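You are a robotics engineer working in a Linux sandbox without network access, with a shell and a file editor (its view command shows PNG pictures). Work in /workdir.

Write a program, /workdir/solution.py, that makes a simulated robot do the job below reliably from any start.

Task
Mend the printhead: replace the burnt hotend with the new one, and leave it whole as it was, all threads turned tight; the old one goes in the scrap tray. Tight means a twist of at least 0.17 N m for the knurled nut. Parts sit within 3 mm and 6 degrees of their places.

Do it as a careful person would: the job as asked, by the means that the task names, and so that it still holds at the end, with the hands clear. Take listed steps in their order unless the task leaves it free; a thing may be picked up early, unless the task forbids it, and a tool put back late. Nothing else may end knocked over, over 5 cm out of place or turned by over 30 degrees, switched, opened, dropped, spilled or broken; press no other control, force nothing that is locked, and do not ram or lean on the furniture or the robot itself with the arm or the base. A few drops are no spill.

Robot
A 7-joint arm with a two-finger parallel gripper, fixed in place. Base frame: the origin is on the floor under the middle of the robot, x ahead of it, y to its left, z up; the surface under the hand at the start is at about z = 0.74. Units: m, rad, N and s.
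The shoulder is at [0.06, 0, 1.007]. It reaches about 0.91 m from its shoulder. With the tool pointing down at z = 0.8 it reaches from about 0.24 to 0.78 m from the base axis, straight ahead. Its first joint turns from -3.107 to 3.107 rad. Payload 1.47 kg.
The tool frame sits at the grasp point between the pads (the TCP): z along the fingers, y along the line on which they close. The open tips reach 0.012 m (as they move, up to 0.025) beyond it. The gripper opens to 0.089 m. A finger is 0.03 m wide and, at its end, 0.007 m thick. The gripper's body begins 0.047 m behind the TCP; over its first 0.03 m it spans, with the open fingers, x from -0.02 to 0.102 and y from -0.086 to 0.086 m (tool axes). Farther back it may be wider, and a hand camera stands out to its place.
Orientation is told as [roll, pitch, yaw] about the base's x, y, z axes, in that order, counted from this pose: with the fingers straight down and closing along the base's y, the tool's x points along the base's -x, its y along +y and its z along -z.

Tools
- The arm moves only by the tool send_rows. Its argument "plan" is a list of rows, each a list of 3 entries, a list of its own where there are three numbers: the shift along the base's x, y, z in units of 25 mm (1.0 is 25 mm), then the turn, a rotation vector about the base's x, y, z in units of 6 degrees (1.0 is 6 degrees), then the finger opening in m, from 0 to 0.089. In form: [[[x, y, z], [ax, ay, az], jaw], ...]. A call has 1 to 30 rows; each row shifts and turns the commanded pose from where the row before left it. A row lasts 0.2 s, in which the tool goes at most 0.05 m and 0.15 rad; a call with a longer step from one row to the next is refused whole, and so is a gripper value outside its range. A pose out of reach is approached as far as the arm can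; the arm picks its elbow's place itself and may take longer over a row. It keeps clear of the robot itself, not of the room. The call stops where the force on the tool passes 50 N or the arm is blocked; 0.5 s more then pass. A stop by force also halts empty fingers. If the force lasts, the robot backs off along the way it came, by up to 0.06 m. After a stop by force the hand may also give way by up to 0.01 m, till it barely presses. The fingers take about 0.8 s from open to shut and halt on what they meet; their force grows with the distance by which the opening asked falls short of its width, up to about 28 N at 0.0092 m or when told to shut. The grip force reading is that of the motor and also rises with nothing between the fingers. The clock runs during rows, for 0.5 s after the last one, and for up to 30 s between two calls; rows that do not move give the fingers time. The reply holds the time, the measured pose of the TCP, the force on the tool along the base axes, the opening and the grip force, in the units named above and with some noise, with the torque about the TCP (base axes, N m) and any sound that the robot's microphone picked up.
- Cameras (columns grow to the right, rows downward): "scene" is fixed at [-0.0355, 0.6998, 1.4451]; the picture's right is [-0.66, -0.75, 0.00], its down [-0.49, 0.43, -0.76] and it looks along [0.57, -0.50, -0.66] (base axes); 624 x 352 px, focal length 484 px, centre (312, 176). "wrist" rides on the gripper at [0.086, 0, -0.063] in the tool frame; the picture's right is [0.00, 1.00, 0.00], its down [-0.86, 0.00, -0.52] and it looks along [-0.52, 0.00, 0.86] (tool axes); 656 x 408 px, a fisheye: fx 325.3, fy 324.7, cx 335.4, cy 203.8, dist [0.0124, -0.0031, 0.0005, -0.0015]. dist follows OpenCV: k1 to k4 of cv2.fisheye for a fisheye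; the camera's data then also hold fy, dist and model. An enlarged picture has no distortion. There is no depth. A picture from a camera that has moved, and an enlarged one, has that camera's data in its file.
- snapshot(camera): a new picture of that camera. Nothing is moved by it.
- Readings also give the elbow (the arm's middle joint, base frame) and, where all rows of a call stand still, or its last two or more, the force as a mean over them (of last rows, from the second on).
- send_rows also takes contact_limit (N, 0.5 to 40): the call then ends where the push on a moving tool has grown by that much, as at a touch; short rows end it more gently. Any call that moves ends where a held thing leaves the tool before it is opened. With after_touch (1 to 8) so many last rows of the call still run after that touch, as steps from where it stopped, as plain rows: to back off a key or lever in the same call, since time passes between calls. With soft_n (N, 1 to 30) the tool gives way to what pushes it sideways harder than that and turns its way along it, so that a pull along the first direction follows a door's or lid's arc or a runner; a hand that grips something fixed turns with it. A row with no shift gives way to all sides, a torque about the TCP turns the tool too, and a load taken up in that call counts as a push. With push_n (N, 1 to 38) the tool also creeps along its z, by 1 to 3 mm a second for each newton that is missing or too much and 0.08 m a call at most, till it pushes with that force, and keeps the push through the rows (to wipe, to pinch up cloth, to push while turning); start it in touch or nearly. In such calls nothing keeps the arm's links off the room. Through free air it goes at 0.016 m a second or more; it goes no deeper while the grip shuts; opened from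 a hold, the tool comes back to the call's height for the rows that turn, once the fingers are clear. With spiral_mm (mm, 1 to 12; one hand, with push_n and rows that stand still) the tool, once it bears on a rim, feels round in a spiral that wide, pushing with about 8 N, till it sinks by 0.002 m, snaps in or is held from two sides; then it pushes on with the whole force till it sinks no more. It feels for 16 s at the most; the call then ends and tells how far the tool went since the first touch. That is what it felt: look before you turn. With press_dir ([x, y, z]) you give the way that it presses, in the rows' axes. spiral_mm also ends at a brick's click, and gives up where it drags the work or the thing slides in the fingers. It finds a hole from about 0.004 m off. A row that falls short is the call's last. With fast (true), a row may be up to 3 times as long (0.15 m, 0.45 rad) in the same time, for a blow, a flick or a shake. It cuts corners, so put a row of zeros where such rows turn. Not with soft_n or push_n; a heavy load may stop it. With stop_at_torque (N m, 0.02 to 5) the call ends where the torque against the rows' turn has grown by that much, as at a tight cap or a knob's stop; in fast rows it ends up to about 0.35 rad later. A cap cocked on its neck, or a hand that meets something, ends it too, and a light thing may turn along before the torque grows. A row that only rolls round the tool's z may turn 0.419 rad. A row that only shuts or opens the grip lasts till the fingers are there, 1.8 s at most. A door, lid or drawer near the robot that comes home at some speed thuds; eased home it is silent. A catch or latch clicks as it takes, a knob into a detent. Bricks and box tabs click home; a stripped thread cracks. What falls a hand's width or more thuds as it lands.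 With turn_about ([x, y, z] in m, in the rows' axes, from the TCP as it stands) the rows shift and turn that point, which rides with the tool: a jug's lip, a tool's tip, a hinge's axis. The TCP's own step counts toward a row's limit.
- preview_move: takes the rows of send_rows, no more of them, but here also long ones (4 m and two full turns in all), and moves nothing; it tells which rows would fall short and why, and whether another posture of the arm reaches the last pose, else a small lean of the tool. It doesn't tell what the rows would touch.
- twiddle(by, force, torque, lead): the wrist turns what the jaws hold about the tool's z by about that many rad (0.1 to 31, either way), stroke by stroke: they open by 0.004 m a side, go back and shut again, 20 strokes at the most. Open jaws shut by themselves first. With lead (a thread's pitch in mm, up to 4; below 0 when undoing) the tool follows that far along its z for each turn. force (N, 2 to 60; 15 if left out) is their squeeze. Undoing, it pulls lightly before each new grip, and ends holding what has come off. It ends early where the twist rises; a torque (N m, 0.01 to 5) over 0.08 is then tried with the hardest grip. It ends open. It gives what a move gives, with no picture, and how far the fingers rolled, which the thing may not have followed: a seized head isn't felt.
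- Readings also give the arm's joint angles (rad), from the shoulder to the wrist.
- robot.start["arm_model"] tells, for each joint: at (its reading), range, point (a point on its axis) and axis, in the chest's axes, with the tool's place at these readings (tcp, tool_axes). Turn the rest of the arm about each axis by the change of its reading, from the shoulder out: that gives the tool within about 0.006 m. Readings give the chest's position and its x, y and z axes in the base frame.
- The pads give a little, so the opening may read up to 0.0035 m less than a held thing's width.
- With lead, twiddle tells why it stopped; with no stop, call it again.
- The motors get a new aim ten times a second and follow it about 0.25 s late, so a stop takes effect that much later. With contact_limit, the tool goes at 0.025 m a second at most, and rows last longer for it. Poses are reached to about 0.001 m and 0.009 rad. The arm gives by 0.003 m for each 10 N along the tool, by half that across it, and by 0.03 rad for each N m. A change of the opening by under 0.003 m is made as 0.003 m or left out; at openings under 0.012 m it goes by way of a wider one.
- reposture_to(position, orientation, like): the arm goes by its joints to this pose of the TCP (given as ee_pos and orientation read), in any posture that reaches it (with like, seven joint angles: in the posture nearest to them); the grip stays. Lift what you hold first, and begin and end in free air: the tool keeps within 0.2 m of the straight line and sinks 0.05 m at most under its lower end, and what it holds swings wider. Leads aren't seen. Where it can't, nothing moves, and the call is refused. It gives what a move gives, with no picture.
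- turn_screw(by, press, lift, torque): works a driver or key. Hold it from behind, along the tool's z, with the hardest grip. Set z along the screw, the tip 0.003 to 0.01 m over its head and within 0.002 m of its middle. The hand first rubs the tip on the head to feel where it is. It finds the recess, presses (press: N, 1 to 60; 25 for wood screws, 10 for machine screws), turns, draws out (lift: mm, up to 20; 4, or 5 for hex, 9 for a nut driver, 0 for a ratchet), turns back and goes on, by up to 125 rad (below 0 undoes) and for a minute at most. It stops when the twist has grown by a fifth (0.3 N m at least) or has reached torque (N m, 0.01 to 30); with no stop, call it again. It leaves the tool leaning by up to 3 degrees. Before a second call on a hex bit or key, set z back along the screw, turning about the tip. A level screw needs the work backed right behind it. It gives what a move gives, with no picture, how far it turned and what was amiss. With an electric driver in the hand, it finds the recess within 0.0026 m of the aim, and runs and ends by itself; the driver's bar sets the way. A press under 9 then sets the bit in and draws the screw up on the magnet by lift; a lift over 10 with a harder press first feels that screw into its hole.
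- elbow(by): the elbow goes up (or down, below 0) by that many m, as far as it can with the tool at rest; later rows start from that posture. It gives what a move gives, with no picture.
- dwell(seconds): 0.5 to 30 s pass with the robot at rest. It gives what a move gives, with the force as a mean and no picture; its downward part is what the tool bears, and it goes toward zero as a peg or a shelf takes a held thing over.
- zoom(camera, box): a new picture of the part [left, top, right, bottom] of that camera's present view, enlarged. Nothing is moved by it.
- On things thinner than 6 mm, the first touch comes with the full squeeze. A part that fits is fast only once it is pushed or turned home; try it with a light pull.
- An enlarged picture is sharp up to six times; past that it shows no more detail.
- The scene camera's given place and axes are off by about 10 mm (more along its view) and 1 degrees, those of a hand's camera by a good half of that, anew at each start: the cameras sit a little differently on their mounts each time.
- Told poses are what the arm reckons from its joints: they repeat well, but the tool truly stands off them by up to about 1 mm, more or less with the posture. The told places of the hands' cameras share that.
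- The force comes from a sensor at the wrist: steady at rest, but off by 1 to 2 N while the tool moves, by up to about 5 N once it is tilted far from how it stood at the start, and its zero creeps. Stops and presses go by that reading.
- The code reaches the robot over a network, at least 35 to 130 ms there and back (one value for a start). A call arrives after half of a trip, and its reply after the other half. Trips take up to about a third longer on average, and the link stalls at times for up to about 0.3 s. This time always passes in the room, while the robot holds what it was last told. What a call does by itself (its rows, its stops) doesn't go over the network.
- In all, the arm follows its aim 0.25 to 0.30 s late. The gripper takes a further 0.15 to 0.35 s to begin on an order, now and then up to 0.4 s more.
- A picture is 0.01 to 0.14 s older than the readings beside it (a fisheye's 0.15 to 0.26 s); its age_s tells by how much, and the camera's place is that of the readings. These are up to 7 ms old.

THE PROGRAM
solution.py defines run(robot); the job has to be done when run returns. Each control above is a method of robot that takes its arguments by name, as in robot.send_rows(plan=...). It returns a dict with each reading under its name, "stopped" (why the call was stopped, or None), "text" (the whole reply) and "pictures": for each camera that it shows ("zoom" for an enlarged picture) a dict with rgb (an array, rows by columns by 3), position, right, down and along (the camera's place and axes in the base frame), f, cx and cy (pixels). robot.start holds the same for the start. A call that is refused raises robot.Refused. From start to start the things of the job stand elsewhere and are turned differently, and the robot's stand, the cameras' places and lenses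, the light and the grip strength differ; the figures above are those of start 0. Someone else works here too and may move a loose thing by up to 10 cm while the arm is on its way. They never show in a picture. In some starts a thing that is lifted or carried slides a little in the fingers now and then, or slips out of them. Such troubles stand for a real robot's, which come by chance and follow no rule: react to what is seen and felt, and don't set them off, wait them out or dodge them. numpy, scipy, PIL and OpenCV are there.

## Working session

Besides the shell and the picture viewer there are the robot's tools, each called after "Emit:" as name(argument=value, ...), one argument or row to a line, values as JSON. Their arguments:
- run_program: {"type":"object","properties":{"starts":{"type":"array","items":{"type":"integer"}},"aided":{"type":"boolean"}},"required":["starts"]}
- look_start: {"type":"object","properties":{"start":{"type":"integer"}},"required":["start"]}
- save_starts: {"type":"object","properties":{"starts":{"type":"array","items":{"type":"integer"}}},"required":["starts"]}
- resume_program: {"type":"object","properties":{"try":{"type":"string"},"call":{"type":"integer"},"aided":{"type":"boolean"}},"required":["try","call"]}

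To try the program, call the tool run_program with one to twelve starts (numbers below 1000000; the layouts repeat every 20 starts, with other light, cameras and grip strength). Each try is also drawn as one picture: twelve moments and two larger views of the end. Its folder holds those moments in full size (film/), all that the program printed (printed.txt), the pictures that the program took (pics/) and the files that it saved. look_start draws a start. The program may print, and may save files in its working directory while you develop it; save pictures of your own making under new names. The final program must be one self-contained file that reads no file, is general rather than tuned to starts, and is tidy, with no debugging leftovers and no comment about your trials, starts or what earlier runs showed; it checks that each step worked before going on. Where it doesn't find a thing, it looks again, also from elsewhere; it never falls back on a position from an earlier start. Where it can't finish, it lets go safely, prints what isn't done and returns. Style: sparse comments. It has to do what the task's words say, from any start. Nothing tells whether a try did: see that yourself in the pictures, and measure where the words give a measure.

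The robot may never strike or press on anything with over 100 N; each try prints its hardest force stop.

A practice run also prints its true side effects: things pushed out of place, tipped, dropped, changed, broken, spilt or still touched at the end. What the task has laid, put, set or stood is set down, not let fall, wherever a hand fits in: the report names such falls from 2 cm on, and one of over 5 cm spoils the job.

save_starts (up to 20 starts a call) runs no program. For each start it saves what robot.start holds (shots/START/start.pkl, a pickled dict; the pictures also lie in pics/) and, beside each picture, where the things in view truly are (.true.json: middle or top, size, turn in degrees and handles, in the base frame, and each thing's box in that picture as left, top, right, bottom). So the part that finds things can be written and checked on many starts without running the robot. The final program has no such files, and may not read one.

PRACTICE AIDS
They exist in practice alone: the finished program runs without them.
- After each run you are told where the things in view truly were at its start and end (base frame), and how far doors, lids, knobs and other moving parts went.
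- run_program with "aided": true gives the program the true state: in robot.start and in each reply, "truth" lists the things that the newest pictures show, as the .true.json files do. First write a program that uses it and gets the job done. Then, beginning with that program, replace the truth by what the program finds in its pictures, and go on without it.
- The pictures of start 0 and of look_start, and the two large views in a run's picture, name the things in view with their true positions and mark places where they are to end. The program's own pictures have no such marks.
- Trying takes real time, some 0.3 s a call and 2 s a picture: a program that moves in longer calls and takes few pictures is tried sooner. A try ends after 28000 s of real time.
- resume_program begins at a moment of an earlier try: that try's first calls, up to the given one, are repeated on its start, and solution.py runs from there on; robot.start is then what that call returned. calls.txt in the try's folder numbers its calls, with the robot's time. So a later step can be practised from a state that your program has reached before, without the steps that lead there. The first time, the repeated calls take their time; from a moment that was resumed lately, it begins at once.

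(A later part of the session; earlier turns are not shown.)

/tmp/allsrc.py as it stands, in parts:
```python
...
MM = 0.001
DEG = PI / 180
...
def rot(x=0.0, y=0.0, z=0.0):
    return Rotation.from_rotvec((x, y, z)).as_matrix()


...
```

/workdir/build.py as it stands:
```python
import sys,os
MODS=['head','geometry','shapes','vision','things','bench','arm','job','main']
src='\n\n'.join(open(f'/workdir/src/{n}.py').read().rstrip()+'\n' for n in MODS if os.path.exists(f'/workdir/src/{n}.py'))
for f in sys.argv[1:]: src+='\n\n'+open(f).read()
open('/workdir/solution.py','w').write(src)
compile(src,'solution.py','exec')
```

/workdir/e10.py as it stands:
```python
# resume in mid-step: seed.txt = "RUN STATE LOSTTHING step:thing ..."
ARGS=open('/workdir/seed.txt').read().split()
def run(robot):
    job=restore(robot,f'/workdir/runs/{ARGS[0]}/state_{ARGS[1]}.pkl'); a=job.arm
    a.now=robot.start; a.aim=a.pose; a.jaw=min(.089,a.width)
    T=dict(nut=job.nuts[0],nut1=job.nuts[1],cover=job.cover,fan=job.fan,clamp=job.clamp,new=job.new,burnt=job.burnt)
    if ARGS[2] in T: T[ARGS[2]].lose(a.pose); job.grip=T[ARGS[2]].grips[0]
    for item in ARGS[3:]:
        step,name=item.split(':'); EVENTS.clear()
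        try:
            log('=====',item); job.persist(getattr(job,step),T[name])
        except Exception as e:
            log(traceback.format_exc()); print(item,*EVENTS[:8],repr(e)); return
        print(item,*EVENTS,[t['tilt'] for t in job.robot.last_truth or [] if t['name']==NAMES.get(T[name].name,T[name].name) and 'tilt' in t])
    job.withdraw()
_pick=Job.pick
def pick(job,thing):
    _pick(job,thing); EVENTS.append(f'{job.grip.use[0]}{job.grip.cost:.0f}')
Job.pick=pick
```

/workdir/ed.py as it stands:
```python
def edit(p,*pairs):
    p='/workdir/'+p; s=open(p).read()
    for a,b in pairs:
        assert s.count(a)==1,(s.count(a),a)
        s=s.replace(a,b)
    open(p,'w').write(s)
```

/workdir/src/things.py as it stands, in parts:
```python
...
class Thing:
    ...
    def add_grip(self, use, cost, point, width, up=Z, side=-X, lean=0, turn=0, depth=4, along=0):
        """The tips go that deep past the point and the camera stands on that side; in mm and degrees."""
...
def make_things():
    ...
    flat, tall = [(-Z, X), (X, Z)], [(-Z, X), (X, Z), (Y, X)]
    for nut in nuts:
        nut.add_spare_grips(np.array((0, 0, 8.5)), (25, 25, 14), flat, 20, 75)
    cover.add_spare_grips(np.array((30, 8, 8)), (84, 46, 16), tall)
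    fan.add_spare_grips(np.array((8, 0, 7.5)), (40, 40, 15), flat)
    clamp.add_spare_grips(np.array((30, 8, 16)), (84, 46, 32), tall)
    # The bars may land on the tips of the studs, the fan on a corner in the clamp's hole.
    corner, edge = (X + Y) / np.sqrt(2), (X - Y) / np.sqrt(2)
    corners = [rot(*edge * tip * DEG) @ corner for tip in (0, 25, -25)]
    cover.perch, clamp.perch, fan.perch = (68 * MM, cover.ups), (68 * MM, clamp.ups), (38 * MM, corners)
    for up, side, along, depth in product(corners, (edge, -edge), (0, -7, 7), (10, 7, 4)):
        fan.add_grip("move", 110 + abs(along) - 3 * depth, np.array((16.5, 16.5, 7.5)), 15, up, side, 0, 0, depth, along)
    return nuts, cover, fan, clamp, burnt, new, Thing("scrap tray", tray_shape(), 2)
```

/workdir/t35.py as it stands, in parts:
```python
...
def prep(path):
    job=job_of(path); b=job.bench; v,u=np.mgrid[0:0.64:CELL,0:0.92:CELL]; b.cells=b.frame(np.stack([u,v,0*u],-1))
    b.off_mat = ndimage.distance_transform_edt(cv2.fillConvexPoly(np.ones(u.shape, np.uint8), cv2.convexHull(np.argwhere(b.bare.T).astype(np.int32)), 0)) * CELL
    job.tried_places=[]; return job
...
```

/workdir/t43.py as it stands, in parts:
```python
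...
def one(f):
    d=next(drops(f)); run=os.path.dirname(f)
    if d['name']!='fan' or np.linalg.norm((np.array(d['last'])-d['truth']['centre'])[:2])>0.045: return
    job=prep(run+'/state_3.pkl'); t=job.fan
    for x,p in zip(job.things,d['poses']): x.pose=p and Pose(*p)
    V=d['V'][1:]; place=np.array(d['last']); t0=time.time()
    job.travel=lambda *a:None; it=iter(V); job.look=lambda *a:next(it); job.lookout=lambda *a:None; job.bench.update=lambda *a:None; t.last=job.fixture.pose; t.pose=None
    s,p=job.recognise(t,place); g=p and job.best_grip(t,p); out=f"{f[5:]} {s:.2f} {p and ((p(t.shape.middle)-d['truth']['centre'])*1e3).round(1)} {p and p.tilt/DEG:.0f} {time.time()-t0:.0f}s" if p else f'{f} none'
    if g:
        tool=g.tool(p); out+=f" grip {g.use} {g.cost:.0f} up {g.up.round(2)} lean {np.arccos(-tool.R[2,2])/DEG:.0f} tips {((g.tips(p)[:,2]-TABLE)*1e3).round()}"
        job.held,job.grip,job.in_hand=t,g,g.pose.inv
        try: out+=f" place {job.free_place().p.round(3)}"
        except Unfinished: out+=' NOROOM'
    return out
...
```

```bash
cd /workdir && python3 - <<'EOF'
from ed import edit
edit('src/things.py',
('''    corners = [rot(*edge * tip * DEG) @ corner for tip in (0, 25, -25)]
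    cover.perch, clamp.perch, fan.perch = (68 * MM, cover.ups), (68 * MM, clamp.ups), (38 * MM, corners)
    for up, side, along, depth in product(corners, (edge, -edge), (0, -7, 7), (10, 7, 4)):
        fan.add_grip("move", 110 + abs(along) - 3 * depth, np.array((16.5, 16.5, 7.5)), 15, up, side, 0, 0, depth, along)
''','''    corners = [rot(*edge * tip * DEG) @ corner for tip in (15, -15, 30, -30)]
    cover.perch, clamp.perch, fan.perch = (68 * MM, cover.ups), (68 * MM, clamp.ups), (36 * MM, corners)
    for up, side, along, depth in product(corners, (edge, -edge), (0, -7, 7), (10, 7, 4)):
        cost = 100 + abs(along) - 3 * depth + 30 * abs(up[2])
        fan.add_grip("move", cost, np.array((16.5, 16.5, 7.5)), 17, up, side, 0, 0, depth, along)
'''))
edit('t43.py',("job=prep(run+'/state_3.pkl')","job=prep(run.replace('070','069')+'/state_3.pkl')"))
EOF
time python3 t43.py 'runs/069_start154/drop_0[0-3].pkl' 'runs/051_start123/drop_0[67].pkl' 'runs/070_start154/drop_0[5-9].pkl'; echo "069_start154 4 fan take_off:fan" > seed.txt; python3 build.py dev.py e10.py
```

```text
051_start123/drop_06.pkl 0.90 [ 0.1 -0.2 -0.8] 65 23s grip move 105 up [ 0.61 -0.61  0.5 ] lean 5 tips [80. 78.] place [0.066 0.509 0.763]
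051_start123/drop_07.pkl 0.85 [-0.1  0.2 -0.2] 65 24s grip move 96 up [ 0.61 -0.61  0.5 ] lean 5 tips [78. 76.] place [0.066 0.509 0.763]
runs/069_start154/drop_00.pkl none
069_start154/drop_02.pkl 0.82 [-0.5  0.3 -1.1] 116 24s grip move 103 up [ 0.61  0.61 -0.5 ] lean 7 tips [80. 78.] place [0.365 0.266 0.77 ]
069_start154/drop_03.pkl 0.83 [-0.   0.1 -1.7] 116 24s grip move 103 up [ 0.61  0.61 -0.5 ] lean 7 tips [79. 77.] place [0.365 0.266 0.77 ]
070_start154/drop_05.pkl 0.87 [-0.1 -0.2 -0.8] 125 22s grip move 87 up [ 0.61 -0.61 -0.5 ] lean 6 tips [71. 68.] place [0.341 0.266 0.77 ]
070_start154/drop_06.pkl 0.87 [-0.1 -0.2 -0.8] 125 24s grip move 87 up [ 0.61 -0.61 -0.5 ] lean 6 tips [71. 68.] place [0.341 0.266 0.77 ]
070_start154/drop_07.pkl 0.95 [-0.1 -0.4 -0.7] 125 25s grip move 87 up [ 0.61 -0.61 -0.5 ] lean 6 tips [71. 68.] place [0.341 0.266 0.77 ]
070_start154/drop_08.pkl 0.95 [-0.1 -0.4 -0.7] 125 23s grip move 87 up [ 0.61 -0.61 -0.5 ] lean 6 tips [71. 68.] place [0.341 0.266 0.77 ]
real	2m3.470s
user	3m24.869s
sys	0m4.384s
```

Emit:
resume_program(
  try="069_start154",
  call=278,
  aided=true,
)

```text
start 154: the program ran to its end; ended at 507 s after 42 calls; force stops 0; side effects: none; picture: runs/072_start154/film.png
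truly, at the start (base frame, m): new hotend middle [0.374, 0.16, 0.751], turned -177.0 degrees; purple clamp middle [0.465, 0.27, 0.774], turned -90.0 degrees; black fan middle [0.465, 0.27, 0.793], turned -90.0 degrees; grey fan cover middle [0.465, 0.27, 0.798], turned -90.0 degrees; knurled nut middle [0.465, 0.303, 0.813], turned -90.0 degrees; knurled nut middle [0.465, 0.237, 0.813], turned -90.0 degrees; burnt hotend middle [0.458, 0.27, 0.769], turned -90.0 degrees; scrap tray top [0.409, 0.51, 0.744], turned -98.0 degrees
truly, at the end (base frame, m): new hotend middle [0.374, 0.16, 0.751], turned -177.0 degrees; purple clamp middle [0.465, 0.27, 0.774], turned -89.0 degrees; black fan middle [0.348, 0.281, 0.747], turned 89.0 degrees; grey fan cover middle [0.428, 0.082, 0.748], turned -90.0 degrees; knurled nut middle [0.35, 0.355, 0.747], turned -137.0 degrees; knurled nut middle [0.462, 0.37, 0.747], turned -128.0 degrees; burnt hotend middle [0.458, 0.269, 0.769], turned -89.0 degrees; scrap tray top [0.409, 0.51, 0.744], turned -98.0 degrees; scrap tray middle [0.409, 0.51, 0.753], turned -98.0 degrees; leaflet middle [0.672, 0.211, 0.873], turned -89.0 degrees
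take_off:fan [0.00 e34 t0/116] [0.54 e21 t65/116] [0.52 e174 t101/116] [0.00 e7 t0/116] [0.88 e1 t116/116] m105 [180]
```

```bash
cd /workdir && python3 build.py && wc -l solution.py && python3 -m py_compile solution.py && (python3 -m pyflakes solution.py 2>/dev/null || echo "no pyflakes or warnings") && awk 'length>120{print FILENAME": "FNR}' solution.py; grep -nE "open\(|pickle|truth|imwrite|\.save|environ" solution.py; diff final_v2.py solution.py | head -300
```

```text
1833 solution.py
no pyflakes or warnings
611,612c611,612
< def identify(views, thing, place, clearance, others, seats):
<     """The support and the pose of the thing about that place, whichever way it lies.
---
> def identify(views, thing, place, clearance, ups, others, seats):
>     """The support and the pose of the thing about that place, with any of those axes roughly upward.
642,643c642,643
<     for up in thing.ups:
<         yaws = np.arange(0, 2 * PI / (len(thing.symmetries) if up[2] else 1), 10 * DEG)
---
>     for up in ups:
>         yaws = np.arange(0, 2 * PI / (len(thing.symmetries) if abs(up[2]) == 1 else 1), 10 * DEG)
737a738,739
>         # The height at which it may get caught on the fixture, and the axes that may then be up.
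>         self.perch = None
819a822,828
>     # The bars may land on the tips of the studs, the fan on a corner in the clamp's hole.
>     corner, edge = (X + Y) / np.sqrt(2), (X - Y) / np.sqrt(2)
>     corners = [rot(*edge * tip * DEG) @ corner for tip in (15, -15, 30, -30)]
>     cover.perch, clamp.perch, fan.perch = (68 * MM, cover.ups), (68 * MM, clamp.ups), (36 * MM, corners)
>     for up, side, along, depth in product(corners, (edge, -edge), (0, -7, 7), (10, 7, 4)):
>         cost = 100 + abs(along) - 3 * depth + 30 * abs(up[2])
>         fan.add_grip("move", cost, np.array((16.5, 16.5, 7.5)), 17, up, side, 0, 0, depth, along)
1069c1078
< THREAD, PITCH, ON_STUD_TIPS, BLOCK_DIAGONAL = 6.2 * MM, MM, 68 * MM, 25 * MM
---
> THREAD, PITCH, BLOCK_DIAGONAL = 6.2 * MM, MM, 25 * MM
1082c1091
<         self.tried_places, self.bumps, self.setbacks = [], [], 0
---
>         self.tried_places, self.bumps, self.setbacks, self.jolted = [], [], 0, False
1332,1334c1341,1343
<         def among(others, perch=0.0):
<             floor = TABLE - grow(-self.bench.relief(others, STUD_LENGTH).clip(perch), 4 * MM)
<             return identify(views, thing, place, lambda pts: pts[..., 2] - self.bench.read(floor, pts), others, seats)
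---
>         def among(others, height=None, ups=thing.ups):
>             floor = TABLE - grow(-self.bench.relief(others, STUD_LENGTH).clip(height or 0, height), 4 * MM)
>             return identify(views, thing, place, lambda p: p[..., 2] - self.bench.read(floor, p), ups, others, seats)
1338,1339c1347,1348
<         if thing in (self.clamp, self.cover) and support < CERTAIN and self.on_fixture(place):
<             support, pose = max((support, pose), among(self.bodies(), ON_STUD_TIPS), key=lambda fit: fit[0])
---
>         if thing.perch and support < CERTAIN and self.on_fixture(place):
>             support, pose = max((support, pose), among(self.bodies(), *thing.perch), key=lambda fit: fit[0])
1467c1476
<             self.held, self.tried_places = None, []
---
>             self.held, self.tried_places, self.jolted = None, [], True
1510,1511c1519,1520
<     def free_place(self):
<         """A pose on the bare mat at which the held thing can be left and taken up again."""
---
>     def bare_places(self, reserved, turns):
>         """Poses of the held thing on the bare mat and off the reserved bodies, the handiest first."""
1513,1516c1522
<         hands = [(finger_shape(round(t.grips[0].opening, 3)), t.grips[0].tool(t.pose))
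<                  for t in self.things if t.grips and t.pose and t is not thing]
<         whole = [(t.shape, self.seat(t)) for t in (self.clamp, self.cover, *self.nuts)]
<         room, heights = bench.room(self.bodies() + hands), bench.heights(self.bodies() + whole)
---
>         room = bench.room(self.bodies() + reserved)
1522,1527c1528,1540
<         rest, options = thing.resting(self.grip.then), []
<         for turn in np.array((0, 180, 90, -90, 45, -45, 135, -135)) * DEG:
<             pose = at(yaw=home.yaw + turn) * rest
<             gaps = bench.read(room, cells[:, None] + pose(footprint)).min(1)
<             costs = far + 10 * (0.02 - gaps).clip(0) + 0.1 * (turn != 0)
<             options += [(costs[k], pose.shifted(cells[k])) for k in np.argsort(costs)[:300] if gaps[k] > 3 * MM]
---
>         poses = [at(yaw=home.yaw + turn * DEG) * thing.resting(self.grip.then) for turn in turns]
>         gaps = np.array([bench.read(room, cells[:, None] + pose(footprint)).min(1) for pose in poses])
>         costs = far + 10 * (0.02 - gaps).clip(0) + 0.1 * (np.array(turns) != 0)[:, None]
>         free = gaps > 3 * MM
>         return (poses[i].shifted(cells[k]) for i, k in np.argwhere(free)[np.argsort(costs[free], kind="stable")])
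> 
>     def free_place(self):
>         """A pose at which the held thing can be left and taken up again, if possible out of the way of later steps."""
>         thing, coarse, fine = self.held, (0, 180, 90, -90, 45, -45, 135, -135), range(0, 360, 10)
>         hands = [(finger_shape(round(t.grips[0].opening, 3)), t.grips[0].tool(t.pose))
>                  for t in self.things if t.grips and t.pose and t is not thing]
>         whole = [(t.shape, self.seat(t)) for t in (self.clamp, self.cover, *self.nuts)]
>         rest = thing.levelled(thing.resting(self.grip.then))
1529,1532c1542,1548
<         for _, pose in sorted(options, key=lambda o: o[0]):
<             if self.fits(pose * self.in_hand.inv, self.grip.opening, heights, ROOMY) and any(
<                     self.fits(grip.tool(thing.levelled(pose)), grip.opening, heights, ROOMY) for grip in onward):
<                 return pose
---
>         tiers = (hands, whole, coarse, ROOMY), ([], [], fine, ROOMY), ([], [], fine, 5 * MM)
>         for reserved, mounted, turns, margin in tiers:
>             heights = self.bench.heights(self.bodies() + mounted)
>             for pose in self.bare_places(reserved, turns):
>                 if self.fits(pose * self.in_hand.inv, self.grip.opening, heights, margin) and any(
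>                         self.fits(grip.tool(thing.levelled(pose)), grip.opening, heights, margin) for grip in onward):
>                     return pose
1758a1775
>                 self.jolted &= part is not self.new
1771a1789,1794
>     def hotend_disturbed(self):
>         """Whether a part that has fallen since the hotend was fitted has knocked it askew."""
>         if self.jolted:
>             self.travel(self.over(0.036, -0.1, 0.08, 0), 0.089)
>         return self.jolted and not self.sits_right(self.new)
> 
1794a1818,1820
>     opening = [(f"take off the {p.name}", job.take_off, p) for p in (job.cover, job.fan, job.clamp)]
>     closing = [(f"fit the {p.name}", job.mount, p) for p in (job.new, job.clamp, job.fan, job.cover)]
>     closing += [("check the hotend", job.hotend_disturbed)]
1796,1798c1822,1823
<     steps += [(f"take off the {p.name}", job.take_off, p) for p in (*job.nuts, job.cover, job.fan, job.clamp)]
<     steps += [("put the burnt hotend in the scrap tray", job.discard, job.burnt)]
<     steps += [(f"fit the {p.name}", job.mount, p) for p in (job.new, job.clamp, job.fan, job.cover)]
---
>     steps += [(f"take off the {nut.name}", job.take_off, nut) for nut in job.nuts]
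>     steps += [*opening, ("put the burnt hotend in the scrap tray", job.discard, job.burnt), *closing]
1802,1803c1827,1828
<             job.persist(*steps[0][1:])
<             steps.pop(0)
---
>             reopen = job.persist(*steps[0][1:])
>             steps[:1] = opening + closing if reopen else []
```

```bash
cd /workdir; ls
```

```text
__pycache__
build.py
cal0.pkl
dev.py
dev0.py
dev1.py
drop.py
dv.py
e1.py
e10.py
e11.py
e12.py
e13.py
e14.py
e2.py
e3.py
e4.py
e5.py
e6.py
e7.py
e8.py
e9.py
ed.py
final_v1.py
final_v2.py
final_v3.py
fitview.py
full.py
mont.py
pics
rep.py
runs
seed.txt
shots
solution.py
src
src_v1
src_v2
start0
stress.py
summ.py
t1.py
t10.py
t11.py
t12.py
t13.py
t14.py
t15.py
t16.py
t17.py
t18.py
t19.py
t2.py
t20.py
t21.py
t22.py
t23.py
t24.py
t25.py
t26.py
t27.py
t28.py
t29.py
t3.py
t30.py
t31.py
t32.py
t33.py
t34.py
t35.py
t36.py
t37.py
t38.py
t39.py
t4.py
t40.py
t41.py
t42.py
t43.py
t44.py
t5.py
t6.py
t7.py
t8.py
t9.py
vt.py
```

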